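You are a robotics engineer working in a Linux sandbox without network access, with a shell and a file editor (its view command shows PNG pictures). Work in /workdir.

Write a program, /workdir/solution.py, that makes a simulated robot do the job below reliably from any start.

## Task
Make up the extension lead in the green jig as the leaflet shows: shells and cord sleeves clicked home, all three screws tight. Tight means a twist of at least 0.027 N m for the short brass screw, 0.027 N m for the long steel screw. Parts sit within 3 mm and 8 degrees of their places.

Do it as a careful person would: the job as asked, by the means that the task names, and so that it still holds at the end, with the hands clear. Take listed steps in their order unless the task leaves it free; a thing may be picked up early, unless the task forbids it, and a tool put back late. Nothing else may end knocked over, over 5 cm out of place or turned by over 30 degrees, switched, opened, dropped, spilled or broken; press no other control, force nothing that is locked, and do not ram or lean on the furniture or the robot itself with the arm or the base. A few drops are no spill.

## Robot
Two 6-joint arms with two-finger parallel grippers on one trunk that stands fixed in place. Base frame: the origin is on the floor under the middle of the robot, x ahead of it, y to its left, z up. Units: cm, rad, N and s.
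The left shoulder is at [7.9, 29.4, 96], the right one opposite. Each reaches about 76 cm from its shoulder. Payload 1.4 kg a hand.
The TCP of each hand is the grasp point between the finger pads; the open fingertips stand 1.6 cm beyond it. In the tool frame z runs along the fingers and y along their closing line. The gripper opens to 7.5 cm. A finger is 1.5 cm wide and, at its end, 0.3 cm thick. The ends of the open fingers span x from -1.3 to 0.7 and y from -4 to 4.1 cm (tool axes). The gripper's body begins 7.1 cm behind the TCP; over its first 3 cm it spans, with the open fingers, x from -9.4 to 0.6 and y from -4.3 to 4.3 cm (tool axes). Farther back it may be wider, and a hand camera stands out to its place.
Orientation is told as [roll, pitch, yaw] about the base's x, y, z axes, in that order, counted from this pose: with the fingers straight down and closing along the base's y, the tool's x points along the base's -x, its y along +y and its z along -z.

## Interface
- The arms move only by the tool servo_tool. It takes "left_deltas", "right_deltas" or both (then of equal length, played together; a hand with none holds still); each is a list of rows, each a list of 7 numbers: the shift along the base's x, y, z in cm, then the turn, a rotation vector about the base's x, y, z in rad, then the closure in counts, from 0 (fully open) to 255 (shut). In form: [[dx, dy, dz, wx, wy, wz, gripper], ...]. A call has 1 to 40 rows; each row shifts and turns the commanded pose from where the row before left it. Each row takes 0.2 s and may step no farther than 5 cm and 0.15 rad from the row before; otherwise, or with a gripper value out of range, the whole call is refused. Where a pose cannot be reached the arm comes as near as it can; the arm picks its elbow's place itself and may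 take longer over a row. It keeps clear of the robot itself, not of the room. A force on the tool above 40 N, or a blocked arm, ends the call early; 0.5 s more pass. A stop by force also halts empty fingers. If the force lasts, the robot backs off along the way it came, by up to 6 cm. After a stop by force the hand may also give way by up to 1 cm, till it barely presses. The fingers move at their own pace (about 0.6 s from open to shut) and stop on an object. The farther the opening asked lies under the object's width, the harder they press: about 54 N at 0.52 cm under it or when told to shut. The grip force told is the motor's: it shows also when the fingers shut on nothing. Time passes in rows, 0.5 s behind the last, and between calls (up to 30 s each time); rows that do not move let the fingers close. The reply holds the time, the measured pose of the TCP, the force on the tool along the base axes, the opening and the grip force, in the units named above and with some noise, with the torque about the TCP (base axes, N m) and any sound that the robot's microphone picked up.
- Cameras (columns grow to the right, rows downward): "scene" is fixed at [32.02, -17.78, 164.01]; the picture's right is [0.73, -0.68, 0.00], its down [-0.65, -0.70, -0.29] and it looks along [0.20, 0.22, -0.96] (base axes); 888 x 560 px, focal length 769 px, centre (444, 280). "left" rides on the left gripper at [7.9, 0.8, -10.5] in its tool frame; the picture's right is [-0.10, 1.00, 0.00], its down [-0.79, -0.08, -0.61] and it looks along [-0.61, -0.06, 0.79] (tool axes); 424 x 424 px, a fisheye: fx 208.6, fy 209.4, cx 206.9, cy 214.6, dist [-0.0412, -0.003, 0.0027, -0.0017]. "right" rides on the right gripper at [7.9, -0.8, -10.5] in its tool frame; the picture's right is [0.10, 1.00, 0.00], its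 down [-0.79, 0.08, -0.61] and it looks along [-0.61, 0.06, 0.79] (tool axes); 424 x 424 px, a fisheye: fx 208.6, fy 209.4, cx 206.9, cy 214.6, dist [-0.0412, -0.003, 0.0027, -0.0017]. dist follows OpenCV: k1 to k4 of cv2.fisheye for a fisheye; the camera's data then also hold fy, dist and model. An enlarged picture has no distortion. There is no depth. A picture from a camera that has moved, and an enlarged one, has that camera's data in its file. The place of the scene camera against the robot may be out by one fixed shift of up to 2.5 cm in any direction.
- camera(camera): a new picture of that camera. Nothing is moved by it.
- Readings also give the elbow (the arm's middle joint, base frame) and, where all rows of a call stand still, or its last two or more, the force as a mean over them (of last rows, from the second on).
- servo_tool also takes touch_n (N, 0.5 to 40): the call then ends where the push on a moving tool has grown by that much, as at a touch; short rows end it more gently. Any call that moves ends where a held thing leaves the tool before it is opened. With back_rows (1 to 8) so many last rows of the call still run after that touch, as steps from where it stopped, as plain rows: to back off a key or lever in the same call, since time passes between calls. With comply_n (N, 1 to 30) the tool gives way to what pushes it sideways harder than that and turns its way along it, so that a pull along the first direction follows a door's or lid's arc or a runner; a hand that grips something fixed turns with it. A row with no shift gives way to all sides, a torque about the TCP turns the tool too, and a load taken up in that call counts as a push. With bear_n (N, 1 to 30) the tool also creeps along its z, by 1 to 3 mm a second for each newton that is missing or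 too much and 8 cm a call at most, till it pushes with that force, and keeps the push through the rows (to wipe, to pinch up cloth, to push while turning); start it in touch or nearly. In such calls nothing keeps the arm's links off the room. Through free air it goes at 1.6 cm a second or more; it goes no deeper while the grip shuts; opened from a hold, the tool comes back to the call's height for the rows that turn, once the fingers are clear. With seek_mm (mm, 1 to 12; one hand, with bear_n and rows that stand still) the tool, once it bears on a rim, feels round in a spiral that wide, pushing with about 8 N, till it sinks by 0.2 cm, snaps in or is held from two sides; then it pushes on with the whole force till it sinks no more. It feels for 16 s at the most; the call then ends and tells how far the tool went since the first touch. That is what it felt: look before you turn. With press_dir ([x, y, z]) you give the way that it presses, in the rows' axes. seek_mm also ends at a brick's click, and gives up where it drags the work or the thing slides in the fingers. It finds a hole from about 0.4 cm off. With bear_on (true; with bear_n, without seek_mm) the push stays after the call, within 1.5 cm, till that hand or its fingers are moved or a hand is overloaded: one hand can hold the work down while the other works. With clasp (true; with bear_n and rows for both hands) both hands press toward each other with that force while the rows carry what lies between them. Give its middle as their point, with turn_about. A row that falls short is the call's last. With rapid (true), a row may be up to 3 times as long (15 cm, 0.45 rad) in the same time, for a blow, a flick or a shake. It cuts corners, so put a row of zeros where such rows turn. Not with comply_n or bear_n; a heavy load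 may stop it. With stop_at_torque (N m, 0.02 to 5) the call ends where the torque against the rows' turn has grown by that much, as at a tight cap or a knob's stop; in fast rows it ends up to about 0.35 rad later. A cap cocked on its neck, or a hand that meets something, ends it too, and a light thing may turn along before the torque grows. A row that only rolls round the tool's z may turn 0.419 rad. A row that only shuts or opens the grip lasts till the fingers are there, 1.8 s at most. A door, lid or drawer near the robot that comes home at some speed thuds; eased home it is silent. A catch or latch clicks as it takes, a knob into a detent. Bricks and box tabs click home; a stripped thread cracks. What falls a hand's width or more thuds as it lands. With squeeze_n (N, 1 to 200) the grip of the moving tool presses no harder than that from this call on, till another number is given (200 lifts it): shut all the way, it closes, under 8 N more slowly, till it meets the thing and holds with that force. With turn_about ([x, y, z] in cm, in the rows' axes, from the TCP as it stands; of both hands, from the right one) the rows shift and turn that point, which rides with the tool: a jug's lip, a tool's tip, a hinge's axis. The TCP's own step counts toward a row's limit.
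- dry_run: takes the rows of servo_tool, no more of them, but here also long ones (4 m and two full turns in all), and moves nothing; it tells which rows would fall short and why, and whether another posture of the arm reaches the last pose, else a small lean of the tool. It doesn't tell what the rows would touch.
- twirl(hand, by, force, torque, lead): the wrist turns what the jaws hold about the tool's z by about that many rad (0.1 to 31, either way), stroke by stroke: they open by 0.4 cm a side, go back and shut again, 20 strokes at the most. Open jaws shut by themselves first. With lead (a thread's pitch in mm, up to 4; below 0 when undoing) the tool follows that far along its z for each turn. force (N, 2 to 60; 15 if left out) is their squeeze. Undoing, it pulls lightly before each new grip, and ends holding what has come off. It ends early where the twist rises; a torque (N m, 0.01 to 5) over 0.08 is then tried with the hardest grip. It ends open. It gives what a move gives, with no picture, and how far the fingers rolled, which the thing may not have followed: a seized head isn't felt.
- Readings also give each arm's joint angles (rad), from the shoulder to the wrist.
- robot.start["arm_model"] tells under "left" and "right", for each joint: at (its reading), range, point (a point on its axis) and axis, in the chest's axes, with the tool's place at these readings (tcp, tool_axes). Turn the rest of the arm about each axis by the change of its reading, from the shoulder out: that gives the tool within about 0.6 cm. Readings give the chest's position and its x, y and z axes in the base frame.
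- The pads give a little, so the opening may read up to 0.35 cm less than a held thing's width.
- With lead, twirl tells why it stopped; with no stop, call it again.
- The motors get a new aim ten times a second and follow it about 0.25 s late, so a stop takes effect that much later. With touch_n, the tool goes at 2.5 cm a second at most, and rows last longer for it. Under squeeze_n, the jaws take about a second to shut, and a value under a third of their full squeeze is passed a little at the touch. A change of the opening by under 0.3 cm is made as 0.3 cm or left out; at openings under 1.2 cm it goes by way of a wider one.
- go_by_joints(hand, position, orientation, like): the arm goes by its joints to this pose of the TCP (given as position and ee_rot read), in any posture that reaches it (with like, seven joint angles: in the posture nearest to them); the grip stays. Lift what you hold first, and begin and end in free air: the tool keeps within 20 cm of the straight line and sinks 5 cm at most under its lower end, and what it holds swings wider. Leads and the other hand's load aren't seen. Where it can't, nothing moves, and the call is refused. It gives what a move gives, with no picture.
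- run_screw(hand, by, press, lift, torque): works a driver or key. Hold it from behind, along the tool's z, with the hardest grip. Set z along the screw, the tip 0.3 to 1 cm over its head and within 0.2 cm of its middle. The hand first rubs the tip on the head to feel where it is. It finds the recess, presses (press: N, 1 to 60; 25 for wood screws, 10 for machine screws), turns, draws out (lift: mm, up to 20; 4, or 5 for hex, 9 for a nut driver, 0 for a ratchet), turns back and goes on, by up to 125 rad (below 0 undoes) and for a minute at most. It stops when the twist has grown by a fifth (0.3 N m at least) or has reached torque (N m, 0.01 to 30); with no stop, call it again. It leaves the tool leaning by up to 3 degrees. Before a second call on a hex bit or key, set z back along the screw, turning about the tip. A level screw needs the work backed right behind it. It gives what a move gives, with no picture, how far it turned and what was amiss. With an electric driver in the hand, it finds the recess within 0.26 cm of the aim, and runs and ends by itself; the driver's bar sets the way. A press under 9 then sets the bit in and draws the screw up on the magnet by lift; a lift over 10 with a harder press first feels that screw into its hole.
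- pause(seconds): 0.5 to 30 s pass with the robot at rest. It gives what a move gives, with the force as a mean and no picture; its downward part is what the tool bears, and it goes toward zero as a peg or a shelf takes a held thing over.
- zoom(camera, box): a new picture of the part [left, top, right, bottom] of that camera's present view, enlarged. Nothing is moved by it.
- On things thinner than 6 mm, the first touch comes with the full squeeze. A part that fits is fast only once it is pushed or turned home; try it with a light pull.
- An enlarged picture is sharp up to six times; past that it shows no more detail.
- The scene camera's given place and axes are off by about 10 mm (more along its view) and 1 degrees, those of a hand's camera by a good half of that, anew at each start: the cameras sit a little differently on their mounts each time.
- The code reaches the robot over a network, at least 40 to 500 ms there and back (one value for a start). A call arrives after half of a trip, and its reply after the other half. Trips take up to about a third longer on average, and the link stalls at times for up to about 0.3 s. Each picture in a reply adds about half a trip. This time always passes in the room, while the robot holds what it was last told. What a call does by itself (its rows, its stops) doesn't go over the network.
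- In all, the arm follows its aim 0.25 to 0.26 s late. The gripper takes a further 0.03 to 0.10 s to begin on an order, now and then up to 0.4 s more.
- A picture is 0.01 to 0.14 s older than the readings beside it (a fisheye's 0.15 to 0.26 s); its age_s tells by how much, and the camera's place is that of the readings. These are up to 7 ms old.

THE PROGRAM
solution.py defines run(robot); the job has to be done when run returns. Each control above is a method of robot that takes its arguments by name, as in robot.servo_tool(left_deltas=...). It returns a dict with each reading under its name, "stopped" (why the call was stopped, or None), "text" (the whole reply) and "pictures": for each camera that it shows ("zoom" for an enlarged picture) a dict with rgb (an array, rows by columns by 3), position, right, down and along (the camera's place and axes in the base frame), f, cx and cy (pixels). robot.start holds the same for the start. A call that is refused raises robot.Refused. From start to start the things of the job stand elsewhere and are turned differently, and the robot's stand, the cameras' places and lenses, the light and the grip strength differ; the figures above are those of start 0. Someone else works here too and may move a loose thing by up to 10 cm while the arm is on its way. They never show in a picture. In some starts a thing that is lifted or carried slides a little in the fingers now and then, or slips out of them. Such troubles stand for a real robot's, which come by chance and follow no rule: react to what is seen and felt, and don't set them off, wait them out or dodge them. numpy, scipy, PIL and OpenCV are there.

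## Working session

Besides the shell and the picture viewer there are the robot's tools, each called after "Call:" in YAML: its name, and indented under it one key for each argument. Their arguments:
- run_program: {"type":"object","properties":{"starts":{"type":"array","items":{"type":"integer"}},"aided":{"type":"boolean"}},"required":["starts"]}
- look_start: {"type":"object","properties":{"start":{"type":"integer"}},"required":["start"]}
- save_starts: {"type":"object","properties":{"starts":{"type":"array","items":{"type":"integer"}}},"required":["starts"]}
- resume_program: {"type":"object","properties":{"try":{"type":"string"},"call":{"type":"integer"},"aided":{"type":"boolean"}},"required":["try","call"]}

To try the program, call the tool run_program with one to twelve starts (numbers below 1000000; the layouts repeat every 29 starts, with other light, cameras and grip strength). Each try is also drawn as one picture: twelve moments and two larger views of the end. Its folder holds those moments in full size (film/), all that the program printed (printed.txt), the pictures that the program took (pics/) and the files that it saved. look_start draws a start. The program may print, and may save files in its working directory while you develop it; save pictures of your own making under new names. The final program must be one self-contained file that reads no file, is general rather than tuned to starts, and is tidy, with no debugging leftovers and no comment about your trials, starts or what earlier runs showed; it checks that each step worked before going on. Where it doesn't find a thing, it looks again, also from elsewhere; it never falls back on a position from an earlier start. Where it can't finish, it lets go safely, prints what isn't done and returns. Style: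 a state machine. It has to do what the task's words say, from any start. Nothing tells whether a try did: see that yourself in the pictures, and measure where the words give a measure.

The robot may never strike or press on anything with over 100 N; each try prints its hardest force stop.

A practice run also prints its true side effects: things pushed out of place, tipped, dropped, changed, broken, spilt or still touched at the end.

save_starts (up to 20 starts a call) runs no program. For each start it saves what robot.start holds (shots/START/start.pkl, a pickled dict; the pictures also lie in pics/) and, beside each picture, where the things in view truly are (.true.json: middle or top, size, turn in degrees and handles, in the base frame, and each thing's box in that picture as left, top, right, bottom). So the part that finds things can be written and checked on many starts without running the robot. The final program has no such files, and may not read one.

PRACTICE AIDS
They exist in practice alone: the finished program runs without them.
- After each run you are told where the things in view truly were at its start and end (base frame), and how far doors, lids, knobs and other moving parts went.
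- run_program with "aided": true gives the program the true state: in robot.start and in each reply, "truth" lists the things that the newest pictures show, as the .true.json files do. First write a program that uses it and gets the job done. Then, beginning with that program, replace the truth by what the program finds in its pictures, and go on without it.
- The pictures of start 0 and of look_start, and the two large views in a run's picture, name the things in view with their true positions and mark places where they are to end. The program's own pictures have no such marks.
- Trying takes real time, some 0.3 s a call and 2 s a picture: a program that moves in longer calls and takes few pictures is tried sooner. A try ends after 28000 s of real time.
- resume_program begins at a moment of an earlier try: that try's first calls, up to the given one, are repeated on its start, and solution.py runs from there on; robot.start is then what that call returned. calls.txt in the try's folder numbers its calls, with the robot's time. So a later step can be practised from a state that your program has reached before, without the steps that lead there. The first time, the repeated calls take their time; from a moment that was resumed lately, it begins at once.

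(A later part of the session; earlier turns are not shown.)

```bash
cd /workdir; cat src/handling.py; cat src/parts.py
```

```text
from search import *

# ---------------------------------------------------------------- taking parts up and putting them down

HOVER, SQUEEZE, PUSHES = 2.2, 15, (6, 11, 15, 18, 21, 24, 27, 30)
PICK_DROPS = (0, 0.04, 0.08)


class Hold:
    """An arm with a grip on a part: the hand's pose, how far it stays too high, the opening to come and go with, the cost."""

    def __init__(self, arm, grip, T, drop, opening, cost):
        self.arm, self.grip, self.T, self.drop, self.opening, self.cost = arm, grip, T, drop, opening, cost


def fits(width, grip):
    """Whether fingers that have shut to that width can have the part between them."""
    return max(grip.width - 0.4, 0.35 * grip.width) < width < grip.width + 0.2 or grip.rough and width > 0.09


def sideways(T):
    return T[2, 2] > -0.39


def way_out(T):
    """Upward, but along the faces of the fingers; backward for a hand that comes from the side."""
    return -T[:3, 2] if sideways(T) else unit(UP - T[2, 1] * T[:3, 1])


def backed(T, distance):
    return shift(*distance * way_out(T)) @ T


def strain(arm, *poses):
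    """A cost for coming near the arm's limits at these poses; infinite beyond them."""
    cost = 0.0
    for T in poses:
        q = arm.joints_for(T)
        if slack(q) < 0.04 or q[2] < 0.42:
            return np.inf
        cost = max(cost, 0.4 / np.sin(min(q[2] - FORE_BEND, 1.5)) - 0.4 + 3 * max(0, 0.12 - slack(q)))
    return cost


class Handling(Finder):
    def hold(self, arm, part, P, grip, drops=(0,)):
        """The Hold for this grip on the part if it were at P (or so little above it), or None."""
        if grip.T[:3, 2] @ P[2, :3] > -0.4 or strain(arm, P @ grip.T, raised(P @ grip.T, HOVER)) == np.inf:
            return None
        things = self.obstacles(part)
        for drop in drops:
            T = raised(P @ grip.T, drop)
            if gap(arm.solids(T, grip.width), things, 0.1) < 0.05:
                continue
            beside = things + [Body(raised(P, drop), part.solid)]
            rooms = []
            for margin in (0.55, 0.35, 0.22):
                room = 0.25
                for height in (0.2, 0.9, 1.8):
                    room = room > 0.04 and gap(arm.solids(backed(T, height), grip.width + 2 * margin), beside, room)
                if room > 0.04 and gap(arm.solids(T, grip.width + 2 * margin)[:2], beside, 0.1) > 0.02:
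                    rooms.append((4 * max(0, 0.2 - room) + 0.55 - margin, margin))
                    if room >= 0.2:
                        break
            if rooms:
                cost, margin = min(rooms)
                return Hold(arm, grip, T, drop, grip.width + 2 * margin, cost + strain(arm, T, raised(T, HOVER)) + 1.5 * (drop - drops[0]))
        return None

    def unsettle(self, part):
        """Allow for a part having been knocked, or having slid between the fingers."""
        holder = next((arm for arm in self.arms.values() if arm.held is part), None)
        if holder is None:
            part.doubt((0.4, 0.4, 0.12, 0.03, 0.03, 0.15), pose(None, part.middle))
        else:
            part.doubt((0.3, 0.02, 0.3, 0.02, 0.2, 0.02), holder.T @ shift(0, 0, 1))
        if part.kind == "prong":
            part.doubt((0, 0, 0, 0.2, 0.05, 0), part.world @ shift(0, 0, 0.15))

    def outbid(self, part, shots):
        """Search widely round a part; if another pose suits the pictures clearly better, leave it there, in doubt."""
        T, cov, views = part.T, part.cov, [(shot, [part], self.screens) for _, shot in shots]
        self.unsettle(part)
        bids = [(Fit(views, [part]).solve((1.6, 1.0)).evidence() + 4, T)]
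        for order in (views, views[::-1])[:len(views)]:
            part.T = T
            fit = Fit(order, [part]).search(4)
            bids.append((fit.evidence() - 0.4 * fit.u @ fit.u, part.T))
        part.T = max(bids, key=lambda bid: bid[0])[1]
        if part.T is T:
            part.cov = cov
        return part.T is not T

    def sight(self, arms, part, radius=None, also=(), point=None, search=False):
        """Look from one or both hands at a part that should be about where it is known to be, and place it better."""
        point, radius = part.middle if point is None else point, radius or part.solid.radius + 1.5
        shots, before = [(arm, arm.picture(point, radius)) for arm in arms], (part.T, part.cov)
        held = any(arm.held is part for arm in self.arms.values())
        for attempt, search in enumerate((search, True)):
            fit = self.fit(shots, [part, *also], search)
            if attempt == 0 and fit.lengths(self.jig)[1] > 250 and fit.share(self.jig) < 0.28:
                fit.undo()
                self.find_jig(arms[-1])
                fit = self.fit(shots, [part, *also], search)
            if len(shots) > 1 and fit.share(None, shots[1][1]) < 0.35:
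                fit.undo()
                shots = shots[:1]
                fit = self.fit(shots, [part, *also], search)
            if part.solid.brass and self.outbid(part, shots):
                fit.start[0] = part.T
                fit = Fit(fit.views, fit.free, fit.start).adopt().solve((2.5, 1.6, 1.0))
                self.note("outbid", shots[0][0], fit)
            if fit.share() > 0.33 and fit.evidence(part) > (-1.5 if held else 8 if part.kind in ("prong", "rail") else 4):
                self.accept(fit)
                return fit
            fit.undo()
            self.unsettle(part)
        part.T, part.cov = before
        raise Lost("the %s is not where it was" % part.kind)

    def eyes(self, arm, part, P, T):
        """The hands that watch the part at P while this hand is at T."""
        points = apply(P, part.solid.outline[::len(part.solid.outline) // 40])
        return [arm] + [self.other(arm)] * self.post_spotter(arm, apply(P, part.solid.middle), T, points)

    def grasp(self, part, hold, squeeze):
        """Shut the fingers on a part; tells the hands that watch it, and by what motion the hand missed its grip."""
        arm, grip = hold.arm, hold.grip
        arm.grip(hold.opening)
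        self.go(arm, backed(part.world @ grip.T, HOVER))
        eyes = self.eyes(arm, part, part.world, part.world @ grip.T)
        arm.settle(backed(part.world @ grip.T, HOVER - 0.4), within=(0.25, 0.25, 0.3), angle=0.03)
        part.doubt((0.06, 0.06, 0.02, 0.01, 0.01, 0.02), pose(None, part.middle))
        self.sight(eyes, part)
        arm.settle(backed(part.world @ grip.T, 0.8), within=(0.1, 0.1, 0.15), angle=0.02)
        self.sight(eyes, part)
        T = raised(part.world @ grip.T, hold.drop)
        touches = gap(arm.solids(raised(T, -0.12), hold.opening), self.obstacles(part), 0.1) < 0.02
        if sideways(T):
            arm.settle(T, within=0.07, angle=0.025)
        else:
            arm.lower(raised(T, -0.15 * touches))
        off = twist(inv(part.world @ grip.T) @ arm.T)
        arm.grip(0, squeeze)
        self.note("shut", off, arm.width, grip.width, arm.grip_force)
        if not fits(arm.width, grip):
            arm.grip(hold.opening)
            arm.rise(HOVER, way=way_out(arm.T))
            raise Lost("the fingers missed the %s" % part.kind)
        return eyes, off

    def pick(self, part, hold, squeeze=SQUEEZE, lift=3.0):
        arm, grip = hold.arm, hold.grip
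        eyes, off = self.grasp(part, hold, squeeze)
        arm.take_over(part, grip, off, (0.07, 0.03, 0.07, 0.03, 0.03, 0.015))
        arm.rise(lift)
        if grip.width > 0.8:
            self.sight(eyes, part)

    def let_go(self, arm, opening, onto=None):
        part, arm.held = arm.held, None
        part.attach(onto)
        arm.grip(opening)
        arm.rise(HOVER, way=way_out(arm.T))
        part.doubt((0.1, 0.1, 0.15, 0.04, 0.04, 0.04), pose(None, part.middle), anew=True)

    def put(self, hold, onto, seat, mouth, tries=4):
        """Lower the held part onto its seat on another body; it begins to enter at the mouth's height above it."""
        arm = hold.arm
        part, drop = arm.held, hold.drop
        fiddly = part.kind in ("prong", "rail") and onto is not self.board

        def aim(height):
            return raised(onto.world @ seat, height) @ inv(part.T)

        def point():
            return apply(part.T, np.r_[part.solid.middle[:2], part.solid.low[2]])

        self.go(arm, aim(mouth + 1.2))
        eyes = self.eyes(arm, part, raised(onto.world @ seat, mouth), aim(mouth))
        arm.settle(aim(mouth + 0.7), point(), within=(0.25, 0.25, 0.25), angle=0.03)
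        self.sight(eyes, part, also=[onto])
        for _ in range(tries):
            if slack(arm.joints_for(aim(drop))) < 0 or gap(arm.solids(aim(drop + 0.3)), self.obstacles(), 0.1) < 0:
                raise Stuck("the %s has shifted between the fingers" % part.kind)
            arm.settle(aim(mouth + 0.2), point(), within=(0.06, 0.06, 0.1))
            self.sight(eyes, part, also=[onto])
            arm.settle(aim(mouth + 0.1), point(), within=(0.05, 0.05, 0.15))
            arm.set_on(aim(drop + (0 if fiddly else 0.1)), point())
            self.note("put", arm.miss(aim(drop), point()), arm.force)
            part.doubt((0.02, 0.01, 0.02, 0.01, 0.1 if fiddly else 0.04, 0.01), arm.T @ shift(0, 0, 1.4))
            if fiddly:
                self.sight(eyes, part, also=[onto])
                self.note("proud", part.proud(onto.world @ seat), twist(inv(onto.world @ seat) @ part.world))
            if part.proud(onto.world @ seat) < (mouth - 0.12 if fiddly else drop + 0.75):
                break
            arm.rise(0.6, point())
            self.jog_jig()
        else:
            raise Stuck("the %s does not go in" % part.kind)
        self.let_go(arm, hold.opening, onto)
        self.jog_jig()
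        part.T = seat
        self.sight(eyes, part, also=[onto])
        self.note("seat", part.kind, twist(inv(seat) @ part.T))

    def withdraw(self, arm):
        """Draw a hand back from the other hand, or up from whatever it is near."""
        other = self.other(arm)
        solids = arm.solids(arm.T, loaded=True)
        if arm.held is None and gap(solids, other.bodies + [other.held] * (other.held is not None), 1.5) < 1.5:
            arm.glide(shift(*-4.0 * arm.T[:3, 2]), step=0.4)
        elif gap(solids, self.obstacles(), 1.5) < 1.5:
            arm.rise(HOVER, way=way_out(arm.T) if arm.held is None else UP)
        self.make_room(arm)

    def fingertip(self, spot, turns, fits_at, pitches=WIDE[:5]):
        """The cost, and the arm, its pose and its fingertip's point, for touching a spot with the shut hand in one of the turns."""
        def judge(item):
            cost, arm, T, point = item
            room = fits_at(arm, T)
            return room > 0.03 and (cost + 4 * (0.2 - room), (arm, T, point))

        options = []
        for arm, yaw, pitch in product(self.arms.values(), turns, pitches):
            R, point = rz(yaw) @ DOWN @ ry(pitch), pad_point(pitch, 0.03)
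            T = pose(R, spot - R @ point)
            cost = strain(arm, T, raised(T, HOVER)) + 3 * (pitch - 0.1) ** 2
            if cost < np.inf:
                q = arm.joints_for(T)
                yielding = np.abs(jacobian(arm.side, q, apply(forward(arm.side, q), point))[2] / STIFFNESS).max()
                cost += 0.1 * np.abs(q - arm.q).sum() + max(0, 0.35 - slack(q)) + 5 * max(0, yielding - 0.6)
                options.append((cost, (cost, arm, T, point)))
        return cheapest(options, judge)

    def come_over(self, arm, T, point, part, also=()):
        """Bring the shut fingers just over their pose T by a part, looking at it; tells T as it is then known."""
        beside = apply(inv(part.world), apply(T, point))
        arm.grip(0, SQUEEZE)
        self.go(arm, raised(T, 1.6))
        for height, within in ((1.2, 0.25), (0.6, 0.07)):
            arm.settle(raised(T, height), point, within=(within, within, 0.3), angle=0.03)
            self.sight([arm], part, also=also)
            T = shift(*apply(part.world, beside) - apply(T, point)) @ T
        return T

    def press(self, part, spot, snaps):
        """Press on a spot of a part (its own axes), harder and harder, till it has that many snaps home."""
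        things = self.obstacles()
        best = self.fingertip(apply(part.world, spot), np.radians(np.arange(0, 360, 30)),
                              lambda arm, T: gap(arm.solids(raised(T, 0.25), 0.0), things, 0.2))[1]
        if best is None:
            raise Stuck("no fingertip gets at the place to be pressed")
        (arm, T, point), before, led = best, part.T, np.zeros(6)
        T, heard = self.come_over(arm, T, point, part, [part.parent]), arm.clicks - part.snaps
        if np.linalg.norm((part.T - before)[:2, 3]) > 0.25:
            raise Lost("the %s has been moved" % part.kind)
        arm.lower(raised(T, -0.1), point, 0.1)
        for force in PUSHES:
            step = arm.give(-force * UP, point) - led
            stopped = arm.lead(step, 4, 2)
            led = 0 * led if stopped else led + step
            self.note("press", force, arm.force, apply(arm.T, point))
            if stopped or arm.clicks - heard >= snaps:
                break
        arm.lead(-led, 6)
        self.jog_jig()
        arm.rise(HOVER)
        part.snaps = max(0, arm.clicks - heard)
        part.doubt((0.05, 0.05, 0.2, 0.04, 0.04, 0.02), pose(None, part.middle), anew=True)
        self.sight([arm], part, also=[part.parent])
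from fit import *

# ---------------------------------------------------------------- the things of the job
# Board and jig axes: x toward the cord ends, y away from the robot, z up from the board's top.


def mirrored(*pieces):
    return [p * (1, s, 1) for p in pieces for s in (1, -1)]


def rounded(x0, x1, y0, y1, z0, z1, k):
    return np.vstack([box(x0, x1, y0 + k, y1 - k, z0 + k, z1 - k), box(x0 + k, x1 - k, y0, y1, z0 + k, z1 - k),
                      box(x0 + k, x1 - k, y0 + k, y1 - k, z0, z1)])


def wire(points, radius):
    pieces, a = [], np.arange(12) * np.pi / 6
    for p, q in zip(np.array(points[:-1]), np.array(points[1:])):
        t = unit(np.r_[q - p, 0])
        rim = radius * (np.outer(np.cos(a), (-t[1], t[0], 0)) + np.outer(np.sin(a), (0, 0, 1)))
        pieces.append(np.vstack([np.r_[p, 0] - 0.02 * t + rim, np.r_[q, 0] + 0.02 * t + rim]))
    return pieces


JIG_TOP, JIG_SEAT, BLOCK_Y, PLUG_X, PLUG_Y = 1.4, 1.55, -2.6, 2.2, 3.2
BLOCK_SEAM, PLUG_SEAM = 0.9, 0.7
BLOCK_SCREWS, PLUG_SCREW, RAIL_X, POLE_Y = (-1.9, 0.9), -0.46, -0.5, 0.95
DRIVER_STAND = np.array([-28.8, 6.3, 4.25])
TABLE_Z, TABLE_EDGE = -1.0, -12.7


def jig_pieces():
    def pin(x, y, top):
        return lathe([(JIG_TOP - 0.05, 0.197), (top - 0.31, 0.197), (top, 0.065)], x, y, 16)
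    pieces = [rounded(-7.5, 7.5, -6.2, 6.2, 0.2, JIG_TOP, 0.11), box(-1.29, -0.95, 1.91, 4.49, 1.3, 1.9)]
    for s in (1, -1):
        pieces += [pin(x, BLOCK_Y + s * y, 2.8) for x, y in ((4.1, 2.1), (-4.1, 2.1), (5.05, 1.2), (-5.05, 1.2))]
        pieces += [pin(x, PLUG_Y + s * y, 2.6) for x, y in ((0.65, 1.65), (3.65, 1.2), (4.3, 0.75))]
    return pieces


def board_pieces():
    pieces = [box(-31.95, 37.95, -10.68, 10.65, TABLE_Z, 0),
              lathe([(-0.05, 1.4), (DRIVER_STAND[2], 1.4)], *DRIVER_STAND[:2], 24),
              box(-13.4, -13.0, -0.7, 2.3, -0.05, 0.6), box(-10.2, -9.8, -0.7, 2.3, -0.05, 0.6),
              box(-13.4, -9.5, 6.1, 7.9, -0.05, 0.6), box(-24.35, -16.65, 5.8, 8.6, -0.05, 0.6)]
    pieces += [lathe([(-0.05, 0.7), (0.9, 0.7)], -28.8, y, 16) for y in (-1.0, -4.5, -8.0)]
    for y in (-5.0, -8.5):
        for x in (-23.3, -17.7):
            pieces += [box(x - 0.4, x + 0.4, y - 0.59, y + 0.59, -0.05, 0.75)]
            pieces += [box(x - 0.4, x + 0.4, y + s * 0.29, y + s * 0.59, 0.7, 1.05) for s in (1, -1)]
    for y in (-4.5, -8.0):
        pieces += [box(-12.8, -12.4, y - 0.39, y + 0.39, -0.05, 1.05), box(-10.9, -10.1, y - 0.39, y + 0.39, -0.05, 0.75)]
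    for y in (3.2, -2.6):
        pieces += [box(14.8, 16.6, y - 0.5, y + 0.5, -0.05, 0.6), box(13.75, 14.15, y - 0.25, y + 0.25, -0.05, 0.95)]
    return pieces


def block_lower():
    h = BLOCK_SEAM
    pieces = [box(-4.79, 4.79, -1.83, 1.83, 0, 0.2), box(-4.79, -4.6, -1.83, 1.83, 0, h), box(4.09, 4.79, -1.83, 1.83, 0, 0.69)]
    pieces += mirrored(box(-4.79, 4.79, 1.63, 1.83, 0, h), box(4.09, 4.79, 0.3, 1.83, 0, h))
    pieces += [lathe([(0.15, 0.38), (0.89, 0.38)], x, 0, 16) for x in BLOCK_SCREWS]
    tab = ((0.28, 0.15), (0.43, 0.15), (0.43, 0.73), (0.4, 0.73), (0.28, 0.52))
    stop = ((3.75, 0.15), (3.93, 0.15), (3.93, 0.54), (3.88, 0.54), (3.75, 0.41))
    for s in (1, -1):
        pieces += mirrored(*[np.array([(x + d, POLE_Y + s * y, z) for d in (-0.3, 0.3) for y, z in tab]) for x in (-2.9, 1.9)])
        pieces += mirrored(np.array([(RAIL_X + s * x, POLE_Y + d, z) for d in (-0.25, 0.25) for x, z in stop]))
    return Solid(pieces, 0.1, [ring(x, 0, 0.89, 0.23, 12) for x in BLOCK_SCREWS])


def block_upper():
    a, b, h, k = 4.8, 1.85, 1.13, 0.11
    body = np.vstack([box(-a, a, k - b, b - k, 0, h - k), box(k - a, a - k, -b, b, 0, h - k), box(k - a, a - k, k - b, b - k, 0, h)])
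    holes = [ring(x, 0, h, 0.32, 16) for x in BLOCK_SCREWS]
    holes += [ring(RAIL_X + x, y, h, 0.246, 16) for x in (-2.8, 0, 2.8) for y in (POLE_Y, -POLE_Y)]
    return Solid([body], 0.1, holes)


PLUG_OUTLINE = ((-1.85, 1.43), (-1.68, 1.43), (-1.5, 1.37), (0.14, 1.37), (0.49, 1.28), (0.84, 0.98), (1.15, 0.86),
                (1.45, 0.86), (1.73, 0.96), (1.85, 0.96))


def plug_slab(height):
    return [prism([(x, s * y) for x, y in PLUG_OUTLINE[a:b] for s in (1, -1)], 0, height)
            for a, b in ((0, 3), (2, 6), (5, 7), (6, 8), (7, 10))]


def plug_lower():
    h = 0.68
    pieces = plug_slab(0.15)
    for (x0, y0), (x1, y1) in zip(PLUG_OUTLINE[:-1], PLUG_OUTLINE[1:]):
        pieces += mirrored(prism([(x0, y0), (x1, y1), (x1, y1 - 0.14), (x0, y0 - 0.14)], 0, h))
    pieces += [box(-1.85, -1.66, -0.74, 0.74, 0, h), box(-1.85, -1.66, -1.35, 1.35, 0, 0.49), box(1.16, 1.52, -0.8, 0.8, 0, 0.5),
               box(1.67, 1.85, -0.88, 0.88, 0, 0.5), lathe([(0.05, 0.38), (h, 0.38)], PLUG_SCREW, 0, 16)]
    pieces += mirrored(box(-1.85, -1.66, 1.17, 1.38, 0, h), box(-1.75, -0.76, 0.56, 0.66, 0, h), box(-0.75, -0.67, 0.65, 1.3, 0, 0.48),
                       box(1.16, 1.52, 0.3, 0.8, 0, h), box(1.67, 1.85, 0.3, 0.88, 0, h))
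    return Solid(pieces, 0.07, [ring(PLUG_SCREW, 0, h, 0.16, 12)])


def sleeve(bends, end):
    lead = [(-1.05, 0.1)] + bends
    return Solid([rounded(0, 1.8, -0.44, 0.44, -0.45, 0.45, 0.04), box(-1.07, 0.1, -0.25, 0.25, -0.1, 0.14)]
                 + mirrored(*wire(lead, 0.1), *wire([bends[-1], (end, POLE_Y)], 0.06)), 0.07)


def prong():
    pin = lathe([(-1.35, 0.1), (-1.2, 0.2), (0.68, 0.2)], 0.15, 0, 16)[:, ::-1]
    foot = np.vstack([box(0.63, 1.35, -0.25, 0.25, -0.25, -0.02), box(0.7, 1.28, -0.18, 0.18, -0.35, -0.02)])
    return Solid([pin, box(0.63, 0.97, -0.24, 0.24, -0.05, 0.35), foot], 0.05)


def rail():
    strip = np.vstack([box(-3.7, 3.7, -0.24, 0.24, -0.43, -0.27), box(-3.6, 3.6, -0.14, 0.14, -0.55, -0.27)])
    clips = mirrored(*[box(x - 0.4, x + 0.4, 0.16, 0.21, -0.3, 0.56) for x in (-2.8, 0, 2.8)])
    return Solid([strip, box(-3.18, 3.18, -0.03, 0.03, -0.3, 0.33)] + clips, 0.08)


def screw(length):
    """Its origin is the top of the head, and z points from the tip to the head."""
    return Solid([lathe([(-0.255, 0.272), (0, 0.272)], sides=16),
                  lathe([(-length, 0.04), (0.17 - length, 0.145), (-0.1, 0.145)], sides=12)], 0.04)


def driver():
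    """Its origin is the middle of the blade's edge."""
    return Solid([lathe([(0.9, 0.19), (6.4, 0.19)], sides=12), lathe([(6.18, 0.8), (6.4, 1.02), (7.42, 0.82)], sides=24),
                  lathe([(7.42, 0.82), (8.27, 1.03), (13.0, 1.04), (13.4, 0.62)], sides=24)], 0.15,
                 plain=[lathe([(0, 0.15), (1.0, 0.19)], sides=8)])


SOLIDS = {
    "jig": Solid(jig_pieces(), 0.12),
    "board": Solid(board_pieces(), 0.12, [ring(-28.8, y, 0.9, 0.19, 12) for y in (-1.0, -4.5, -8.0)] + [ring(*DRIVER_STAND, 0.41, 16)]),
    "cream lower shell": block_lower(),
    "cream upper shell": block_upper(),
    "white lower shell": plug_lower(),
    "white upper shell": Solid(plug_slab(0.66), 0.07, [ring(PLUG_SCREW, 0, 0.68, 0.295, 16)]),
    "black sleeve": sleeve([(-1.24, 0.25), (-1.38, 0.86), (-1.53, POLE_Y), (-1.7, POLE_Y)], -2.11),
    "white sleeve": sleeve([(-1.36, 0.24), (-1.94, 0.82), (-2.29, POLE_Y), (-2.73, POLE_Y)], -3.13),
    "prong": prong(),
    "rail": rail(),
    "steel screw": screw(1.8),
    "brass screw": screw(1.4),
    "screwdriver": driver(),
}
for name in ("prong", "rail", "brass screw"):
    SOLIDS[name].brass = True
SIDE, OVER = rx(np.pi / 2), rx(np.pi)
RESTS = {
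    "prong": (ry(-0.16), SIDE, SIDE.T, OVER), "rail": (np.eye(3), SIDE, OVER), "cream upper shell": (np.eye(3), OVER),
    "steel screw": (ry(0.085 - np.pi / 2),), "brass screw": (ry(0.115 - np.pi / 2),),
}


def rests(kind):
    """The turns in which a part can lie on a level place."""
    return RESTS.get(kind, (np.eye(3),))


def lying(kind, R):
    """The pose of a part, turned like that, that lies on a level place with its middle over the origin."""
    solid = SOLIDS[kind]
    return pose(R, -np.r_[(R @ solid.middle)[:2], (solid.corners @ R[2]).min()])


def spins(count):
    return [pose(rz(2 * np.pi * k / count)) for k in range(count)]


def likenesses(kind):
    """The turns that leave a part as it was."""
    return spins(2 if kind == "rail" else 8 if "screw" in kind and kind != "screwdriver" else 1)
```

```bash
cd /workdir; cat src/hand.py; cat src/arm.py; for s in 30 35 36 39; do echo == $s; grep -E "press" runs/071_start$s/log.txt 2>/dev/null | cut -c1-110 | awk '/pressed/{print prev; print} {prev=$0}' ; done
```

```text
from parts import *

# ---------------------------------------------------------------- the hand, in tool axes

TIP_Z, EDGE_X, OPEN = 1.6, 0.7, 7.5


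def finger_pieces():
    """The finger on the +y side, with the inner face of its tip at y = 0."""
    def section(z, back, outer):
        inner = 0.046 * (TIP_Z - z)
        return [(EDGE_X, inner + 0.05, z), (EDGE_X - 0.05, inner, z), (EDGE_X, outer - 0.05, z), (EDGE_X - 0.05, outer, z),
                (back, inner, z), (back, outer * (1 if z > 0 else 0.85), z)]
    end = [(x, y, TIP_Z) for x in (0.54, -0.45) for y in (0.025, 0.277)]
    levels = [section(*s) for s in ((1.46, -0.6, 0.327), (-1.16, -3.05, 0.79), (-3.1, -4.68, 1.6), (-4.6, -6.85, 2.23), (-5.9, -9.6, 2.4))]
    return [np.array(end + levels[0] + levels[1])] + [np.array(a + b) for a, b in zip(levels[1:-1], levels[2:])]


def finger(sign):
    pieces = [p * (1, sign, 1) for p in finger_pieces()]
    solid = Solid(pieces[:2], 0.12, plain=pieces[2:] + [box(-9.6, 0.8, 0, sign * 2.4, -7.1, -5.3)])
    solid.sharp[:], solid.halo = False, 0.04
    return solid


def palm(side):
    y = 0.8 * SIDES[side]
    return Solid([], plain=[box(-9.6, 0.8, -4.3, 4.3, -9.0, -6.2), lathe([(-26, 3.0), (-9, 3.0)], -TCP_OFFSET, 0, 8),
                            box(-9.4, -7, -1.5, 1.5, -11, -9), box(-2, 8.5, y - 0.5, y + 0.5, -12.7, -11.7)])


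def camera_mount(side):
    s = SIDES[side]
    return camera_pose(dict(position=(7.9, 0.8 * s, -10.5), right=(-0.1 * s, 1, 0), down=(-0.79, -0.08 * s, -0.61),
                            along=(-0.61, -0.06 * s, 0.79)))


FINGERS = {sign: finger(sign) for sign in (1, -1)}
CAMERA_HOUSING = Solid([], plain=[box(-1.2, 1.2, -1.2, 1.2, -2.6, -0.2)])
from hand import *

# ---------------------------------------------------------------- one arm

STIFFNESS = np.array([80.0, 80.0, 80.0, 11.0, 11.0, 11.0])
JOINT_OFFSET = np.radians([1.0, 1.0, 1.0, 2.0, 2.3, 3.0])
TOOL_OFFSET = np.array([0.15, 0.15, 0.15, 0.006, 0.006, 0.0])
JOINT_SLOP = np.radians([0.09, 0.07, 0.09, 0.14, 0.14, 0.18])
PARKED = np.array([0.0, 0.0, 1.9, 1.0, 0.0, 0.0])
FISHEYE_F, FISHEYE_K1 = 209.0, -0.043
UP = np.array([0, 0, 1.0])
HAND_BALLS = [(-TCP_OFFSET, 0, -13, 2.8), (-TCP_OFFSET, 0, -9, 4.0), (8.5, 0, -11.8, 1.2), (2.4, 0, -12, 1.2)]
FINGER_BALLS = [(0, 0, 0.6), (-3, 0.7, -2.1), (-9, 2, -6.3), (-4.4, 2, -6), (0, 2, -6)]


class Stuck(Exception):
    """A step could not be done as it was meant."""


class Lost(Stuck):
    """A part is not where it was thought to be."""


class Crowded(Stuck):
    """The robot held one arm back from the other."""


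class Askew(Stuck):
    """A tool has to be taken anew."""


class Grip:
    """The hand's pose on a part, the part's width there, how awkward the grip is, and whether the part may turn in it."""

    def __init__(self, T, width, cost=0.0, rough=False):
        self.T, self.width, self.cost, self.rough = T, width, cost, rough


def between(A, B, t):
    return pose(rot(t * rotvec(B[:3, :3] @ A[:3, :3].T)) @ A[:3, :3], A[:3, 3] + t * (B[:3, 3] - A[:3, 3]))


def raised(T, z):
    return shift(0, 0, z) @ T


def apart(balls, others):
    """The room between two arms, apart from that between their fingers."""
    room = np.linalg.norm(balls[0][:, None] - others[0], axis=2) - balls[1][:, None] - others[1]
    room[-10:, -10:] = np.inf
    return room.min()


class Arm:
    """Keeps the command, the readings and a filter's estimate of where the hand truly is.

    The filter's state is the place of the arm's base on the board, that of the hand on the wrist,
    a fixed offset of each joint, and a slop of each joint that is forgotten as the arm moves.
    """

    def __init__(self, robot, side):
        self.robot, self.side = robot, side
        self.command = self.read = read_pose(side, robot.start)
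        self.q = inverse(side, self.read)
        picture = robot.start["pictures"][side]
        self.told_mount = inv(self.read) @ camera_pose(picture)
        self.lens = (picture["f"], np.array([picture["cx"], picture["cy"]]))
        self.base, self.tool, self.errors = np.eye(4), np.eye(4), np.zeros(12)
        self.P = np.diag(np.r_[np.zeros(6), TOOL_OFFSET, JOINT_OFFSET, JOINT_SLOP] ** 2)
        self.hand = Body(self.read, palm(side))
        self.camera = Body(self.told_mount, None, self.hand)
        self.housing = Body(np.eye(4), CAMERA_HOUSING, self.camera)
        self.fingers = [Body(np.eye(4), FINGERS[sign], self.hand) for sign in (1, -1)]
        self.opening, self.squeeze, self.held, self.cast = OPEN, None, None, np.zeros(2)
        self.meant_grip, self.shut_width, self.clicks = None, 0.0, 0
        self.take(robot.start)

    @property
    def bodies(self):
        return [self.hand, self.housing] + self.fingers

    @property
    def T(self):
        return self.hand.T

    @property
    def emptied(self):
        return self.held is not None and self.opening == 0 and self.width < 0.6 * self.shut_width + 0.02

    def present_grip(self):
        return Grip(inv(self.held.T), self.meant_grip.width)

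    def take_over(self, part, grip, off, spread):
        """Count the part as held, with a grip that the hand missed by a small motion; shutting takes out some of that."""
        self.held, self.meant_grip, self.shut_width = part, grip, self.width
        part.parent, part.T = self.hand, inv(grip.T @ motion(off * (1, 0, 1, 0.5, 1, 0)))
        part.doubt(spread, self.T @ shift(0, 0, TIP_Z), anew=True)

    def solids(self, T, opening=None, loaded=False):
        """The hand's solids, and with it its load's, each with its pose if the hand is at T."""
        half = (self.width if opening is None else opening) / 2
        found = [(T @ shift(0, sign * half, 0), FINGERS[sign]) for sign in (1, -1)]
        found += [(T, self.hand.solid), (T @ self.camera.T, CAMERA_HOUSING)]
        return found + ([(T @ self.held.T, self.held.solid)] if loaded and self.held is not None else [])

    # ---- estimate

    def take(self, reply):
        self.width, self.grip_force = reply[self.side + "_grip_width"], reply[self.side + "_grip_force"]
        force = reply.get(self.side + "_mean force", reply[self.side + "_ft_force"])
        self.force = self.base[:3, :3] @ force
        self.torque = self.base[:3, :3] @ reply[self.side + "_torque"]
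        for body, sign in zip(self.fingers, (1, -1)):
            body.T = shift(0, sign * self.width / 2, 0)
        self.moved_to(read_pose(self.side, reply))

    def moved_to(self, read):
        q = inverse(self.side, read)
        q = self.q if q is None else q
        step = np.abs(q - self.q)
        kept = np.r_[np.ones(18), np.exp(-step.max() / 0.25 - 0.15 * np.minimum(step / 0.004, 1))]
        self.errors[6:] *= kept[18:]
        self.P = self.P * np.outer(kept, kept) + np.diag(np.r_[np.zeros(18), JOINT_SLOP ** 2 * (1 - kept[18:] ** 2)])
        self.read, self.q = read, q
        self.predict()

    def predict(self):
        q = self.q + self.errors[:6] + self.errors[6:]
        T = forward(self.side, q) @ self.tool
        joints = adjoint(pose(T[:3, :3].T)) @ jacobian(self.side, q, T[:3, 3])
        self.rates = np.hstack([adjoint(inv(T)), np.eye(6), joints, joints])
        self.hand.T = self.predicted = self.base @ T
        self.hand.cov = self.predicted_cov = self.rates @ self.P @ self.rates.T + 1e-9 * np.eye(6)

    def learn(self):
        """Take over into the filter what a fit has made of the hand's pose."""
        gain = self.P @ self.rates.T @ np.linalg.inv(self.predicted_cov)
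        fitted = self.hand.T
        self.P = self.P - gain @ (self.predicted_cov - self.hand.cov) @ gain.T
        for _ in range(2):
            change = gain @ twist(inv(self.predicted) @ fitted)
            self.base, self.tool = self.base @ motion(change[:6]), self.tool @ motion(change[6:12])
            self.errors = self.errors + change[12:]
            self.predict()

    def loosen(self):
        """Allow for more slop in the joints, in a posture unlike those that the filter has learnt from."""
        self.P[18:, 18:] += np.diag(4 * JOINT_SLOP) ** 2
        self.predict()

    def move_fingers(self, change):
        """The fingers lie by this change (tool axes) from where the camera was thought to have them."""
        self.tool, self.camera.T = self.tool @ change, inv(change) @ self.camera.T
        self.predict()

    def joints_for(self, T):
        """The joint readings at which the hand would be at T, or None."""
        q = inverse(self.side, inv(self.base) @ T @ inv(self.tool))
        return None if q is None else q - self.errors[:6] - self.errors[6:]

    def pose_at(self, q):
        return self.base @ forward(self.side, q + self.errors[:6] + self.errors[6:]) @ self.tool

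    # ---- pictures

    def picture(self, point, radius):
        """An enlarged picture of a ball of that radius round the point."""
        p = apply(inv(self.camera.world), point)
        off = np.arctan2(np.hypot(p[0], p[1]), p[2])
        f, centre = self.lens
        middle = centre + f * off * (1 + FISHEYE_K1 * off ** 2) * p[:2] / max(np.hypot(p[0], p[1]), 1e-6)
        half = int(np.clip(f * np.arctan(radius / np.linalg.norm(p)), 35, 150))
        u, v = (int(c) for c in np.clip(middle, 25 + half, 399 - half))
        picture = self.robot.zoom(camera=self.side, box=[u - half, v - half, u + half, v + half])["pictures"]["zoom"]
        self.moved_to(camera_pose(picture) @ inv(self.told_mount))
        lens = Body(np.eye(4), None, self.camera).doubt((0.01, 0.01, 0.005 * np.linalg.norm(p), 0.001, 0.001, 0.001))
        return Shot(picture, lens, self.cast)

    def balls(self, q, opening=None):
        """Middles (robot's frame) and radii of balls round the arm; the last ten are round the fingers."""
        T, points, axes = chain(self.side, q)
        half = (self.width if opening is None else opening) / 2
        tool = np.array(HAND_BALLS + [(x, sign * (y + half), z, 1.0) for sign in (1, -1) for x, y, z in FINGER_BALLS])
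        middles = [np.linspace(points[2], points[3], 7), points[4] + np.outer((0, 3.4, 6.8), axes[4]), apply(T, tool[:, :3])]
        return np.vstack(middles), np.r_[[4.6] * 6, 5.0, [3.9] * 3, tool[:, 3]]

    # ---- motion

    def row(self, T):
        """The row that takes the command to T, as nearly as its rounded numbers can."""
        step = np.round(T[:3, 3] - self.command[:3, 3], 2)
        turn = np.round(rotvec(T[:3, :3] @ self.command[:3, :3].T), 3)
        self.command = pose(rot(turn) @ self.command[:3, :3], self.command[:3, 3] + step)
        return [float(v) for v in (*step, *turn, 255 * (1 - self.opening / OPEN))]

    def send(self, commands, **options):
        """Play commanded poses (base frame), one a row; None stands still. Tells why it was stopped, if it was."""
        if self.squeeze is not None:
            options["squeeze_n"], self.squeeze = self.squeeze, None
        for k in range(0, len(commands), 40):
            rows = [self.row(self.command if T is None else T) for T in commands[k:k + 40]]
            self.reply = self.robot.servo_tool(**{self.side + "_deltas": rows}, **options)
            self.take(self.reply)
            heard = " ".join(line for line in self.reply["text"].splitlines() if line.startswith("heard"))
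            self.clicks += heard.count("snap") + heard.count("click") - heard.count("pop")
            crowded = "meet the other arm" in self.reply["text"]
            if self.reply["stopped"] or crowded:
                self.command = self.read
            if self.emptied:
                raise Lost("the %s has slipped out" % self.held.kind)
            if crowded:
                raise Crowded("the arms are in each other's way")
            if self.reply["stopped"]:
                return self.reply["stopped"]
        return None

    def follow(self, postures, speed=1.0):
        """Go through joint postures, easing in and out."""
        lag = twist(inv(self.read) @ self.command)
        if np.linalg.norm(lag[:3]) > 1.6 or np.linalg.norm(lag[3:]) > 0.045:
            self.command = self.read
        start = inverse(self.side, self.command)
        knots = np.array([self.q if start is None else start] + list(postures))
        fine = np.vstack([np.linspace(a, b, 12, endpoint=False) for a, b in zip(knots[:-1], knots[1:])] + [knots[-1:]])
        poses = [forward(self.side, q) for q in fine]
        steps = [twist(inv(A) @ B) for A, B in zip(poses[:-1], poses[1:])]
        elbow = np.abs(np.diff(fine[:, 2])) / np.clip(0.2 * (fine[1:, 2] - FORE_BEND), 0.03, 0.16)
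        cost = np.r_[0, np.cumsum([max(np.linalg.norm(s[:3]) / 2.6, np.linalg.norm(s[3:]) / 0.105, e, 1e-6) for s, e in zip(steps, elbow)])]
        count = int(cost[-1] / speed) + 4
        pace = np.minimum(np.minimum(np.arange(count) + 1, count - np.arange(count)), 3)
        times = np.cumsum(pace) / pace.sum() * cost[-1]
        path = np.array([np.interp(times, cost, column) for column in fine.T]).T
        return self.send([forward(self.side, q) for q in path] + [None] * 2)

    def glide(self, change, step=0.25, rest=1, **options):
        """Move the command in a straight line by a change of pose told on the board."""
        end = inv(self.base) @ change @ self.base @ self.command
        s = twist(inv(self.command) @ end)
        count = int(max(np.linalg.norm(s[:3]) / step, np.linalg.norm(s[3:]) / min(0.1, step / 8))) + 1
        return self.send([between(self.command, end, (k + 1) / count) for k in range(count)] + [None] * rest, **options)

    def miss(self, T, point):
        """How far the hand's point (tool axes) and its turn are from where the pose T has them."""
        return apply(T, point) - apply(self.T, point), rotvec(T[:3, :3] @ self.T[:3, :3].T)

    def nudge(self, offset, turn=(0, 0, 0), point=(0, 0, TIP_Z), **options):
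        pivot = apply(self.T, point)
        return self.glide(pose(rot(turn), pivot + offset) @ pose(None, -pivot), **options)

    def settle(self, T, point=(0, 0, TIP_Z), within=(0.04, 0.04, 0.08), angle=0.012, tries=8):
        """Correct by the readings till the point is that near (board axes) to where T has it."""
        for k in range(tries + 1):
            offset, turn = self.miss(T, point)
            if (np.abs(offset) < within).all() and np.linalg.norm(turn) < angle:
                return True
            if k < tries:
                gain = 0.9 if np.linalg.norm(offset) > 0.25 else 0.65
                self.nudge(gain * offset, 0.7 * turn, point, step=0.3)
        return False

    def lower(self, T, point=(0, 0, TIP_Z), within=0.07, step=0.3):
        """Go down to T in short steps, keeping the point over its place; tells how far the command went on after a touch."""
        idle = 0.0
        for _ in range(20 + int(-5 * self.miss(T, point)[0][2])):
            offset, turn = self.miss(T, point)
            if offset[2] > -0.06 or idle > 1.3:
                break
            sink = min(0.03 - offset[2] + 0.5 * idle, step) * np.clip(2.2 - np.linalg.norm(offset[:2]) / within, 0.15, 1)
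            self.nudge(np.r_[0.65 * offset[:2], -sink], 0.6 * turn, point, step=0.2)
            idle = max(0, idle + sink - 2 * max(self.miss(T, point)[0][2] - offset[2], 0))
        return idle

    def set_on(self, T, point=(0, 0, TIP_Z), within=0.07):
        """Go down to T or to a touch, and take the load off the hand there."""
        idle = self.lower(T, point, within)
        if idle > 0.3:
            self.nudge(idle * UP, step=0.5)

    def rise(self, height, point=(0, 0, TIP_Z), way=UP):
        """Go straight up, or another way, till the readings show about that distance gained."""
        T = shift(*height * way) @ self.T
        for _ in range(5):
            offset, _ = self.miss(T, point)
            if offset @ way < 0.3:
                break
            self.nudge(0.6 * offset + (0.4 * offset @ way + 0.5) * way, point=point, step=0.4)

    def roll(self, angle, step=0.14, rest=1, **options):
        """Turn the last joint alone."""
        return self.lead(np.array([0, 0, 0, 0, 0, angle]), int(abs(angle) / step) + 1, rest, **options)

    def grip(self, opening, squeeze=None):
        self.opening, self.squeeze = float(np.clip(opening, 0, OPEN)), squeeze
        self.send([None] * 2)

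    def give(self, force, point):
        """By how much each soft joint has to be led on for the hand's point to press with that force (board axes)."""
        J = jacobian(self.side, self.q, apply(self.read, point))[:3]
        return J.T @ (self.base[:3, :3].T @ force) / 100 / STIFFNESS

    def lead(self, change, count=8, rest=1, **options):
        """Move the command evenly by a change of the joint angles."""
        start = inverse(self.side, self.command)
        start = self.q if start is None else start
        path = [forward(self.side, start + change * (k + 1) / count) for k in range(count)]
        return self.send(path + [None] * rest, **options)
== 30
[639 1289s] press 30 [ 0.966 -1.85  30.063] [ 4.199 -2.581  2.871]
[643 1295s] pressed 0 [-0.051  0.03   0.324  0.051  0.001  0.06 ]
[662 1329s] press 30 [ 0.97  -1.342 27.677] [ 4.902 -3.531  1.456]
[665 1334s] pressed 0 [-0.04   0.057  0.336  0.004 -0.064  0.051]
[688 1368s] press 30 [ 0.207 -0.412 27.719] [ 4.584 -3.436  1.398]
[692 1374s] pressed 0 [-0.049  0.048  0.41  -0.012 -0.115  0.057]
== 35
[602 1215s] press 30 [-0.927  0.185 27.241] [ 4.74  -3.001  1.753]
[605 1219s] pressed 0 [-0.077  0.129  0.129  0.064  0.049  0.063]
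[624 1247s] press 18 [ 0.324 -1.227 18.988] [ 4.671 -2.516  1.935]
[628 1253s] pressed 1 [-0.05   0.189 -0.11   0.047 -0.005  0.116]
[701 1376s] press 18 [-0.068 -0.098 17.63 ] [3.769 2.925 1.738]
[705 1382s] pressed 1 [-0.059  0.058 -0.018 -0.045  0.046  0.014]
[776 1522s] press 21 [-1.475  0.86  20.227] [-0.401 -3.015  2.717]
[780 1528s] pressed 1 [ 0.054 -0.048  0.01   0.027 -0.002 -0.   ]
[799 1559s] press 30 [-0.749 -0.489 28.454] [ 2.991 -3.473  2.087]
[803 1565s] pressed 1 [ 0.05   0.015  0.063  0.029 -0.008 -0.001]
[819 1594s] press 30 [-0.503 -0.466 26.545] [-3.    -2.295  3.6  ]
[823 1601s] pressed 1 [ 0.057 -0.046  0.045  0.028 -0.     0.012]
[895 1739s] press 21 [ 0.185 -0.328 19.868] [-0.437 -2.922  2.81 ]
[898 1743s] pressed 2 [ 0.022  0.002 -0.07   0.034 -0.007  0.007]
[965 1870s] press 11 [ 0.881 -2.189 15.871] [2.392 3.153 2.481]
[969 1877s] pressed 2 [-0.032  0.022 -0.091  0.016 -0.002  0.004]
== 36
[654 1389s] press 21 [ 0.483 -0.937 21.155] [ 4.382 -2.756  2.118]
[658 1395s] pressed 1 [-0.053  0.134 -0.085  0.064  0.001  0.071]
[727 1523s] press 21 [-0.009  0.076 20.252] [3.722 2.902 1.834]
[731 1529s] pressed 1 [-0.053 -0.038  0.126 -0.02   0.007 -0.015]
[800 1665s] press 18 [-0.42   0.209 22.821] [-0.473 -2.714  3.198]
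[804 1672s] pressed 1 [-0.036  0.031  0.089  0.034 -0.013 -0.007]
[824 1707s] press 24 [ 0.706 -0.495 24.211] [ 2.691 -2.808  2.98 ]
[828 1713s] pressed 2 [-0.064 -0.058  0.044 -0.007  0.014  0.008]
[908 1846s] press 18 [-0.034 -0.733 20.613] [2.501 2.922 2.504]
[912 1852s] pressed 1 [ 0.044 -0.022  0.052  0.014  0.004 -0.001]
[935 1888s] press 21 [ 0.198 -0.984 23.892] [1.224 2.709 2.161]
[939 1894s] pressed 2 [-0.021  0.052 -0.106  0.021 -0.015 -0.004]
== 39
[597 1259s] press 30 [-0.356  0.603 28.674] [ 4.511 -2.82   1.799]
[601 1265s] pressed 0 [-0.076  0.117  0.134  0.087  0.089  0.095]
[622 1299s] press 30 [ 0.037 -0.311 29.279] [ 4.769 -2.879  1.684]
[626 1305s] pressed 0 [-0.054  0.124  0.192  0.108  0.083  0.096]
[643 1334s] press 30 [-1.227  1.576 27.387] [ 4.431 -2.884  1.696]
[647 1340s] pressed 1 [-0.045  0.082 -0.006  0.101  0.023  0.106]
[710 1466s] press 24 [ 0.16  -0.822 22.435] [3.661 3.041 1.651]
[714 1472s] pressed 1 [-0.01  -0.023  0.076  0.013 -0.002 -0.009]
[787 1603s] press 21 [-0.768 -0.156 22.186] [-0.545 -2.815  2.863]
[791 1610s] pressed 2 [ 0.132  0.176  0.283  0.07  -0.037  0.009]
[847 1730s] press 15 [ 0.343 -2.004 18.727] [2.301 2.921 2.384]
[851 1736s] pressed 2 [ 0.02   0.038  0.065  0.026  0.015 -0.003]
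```

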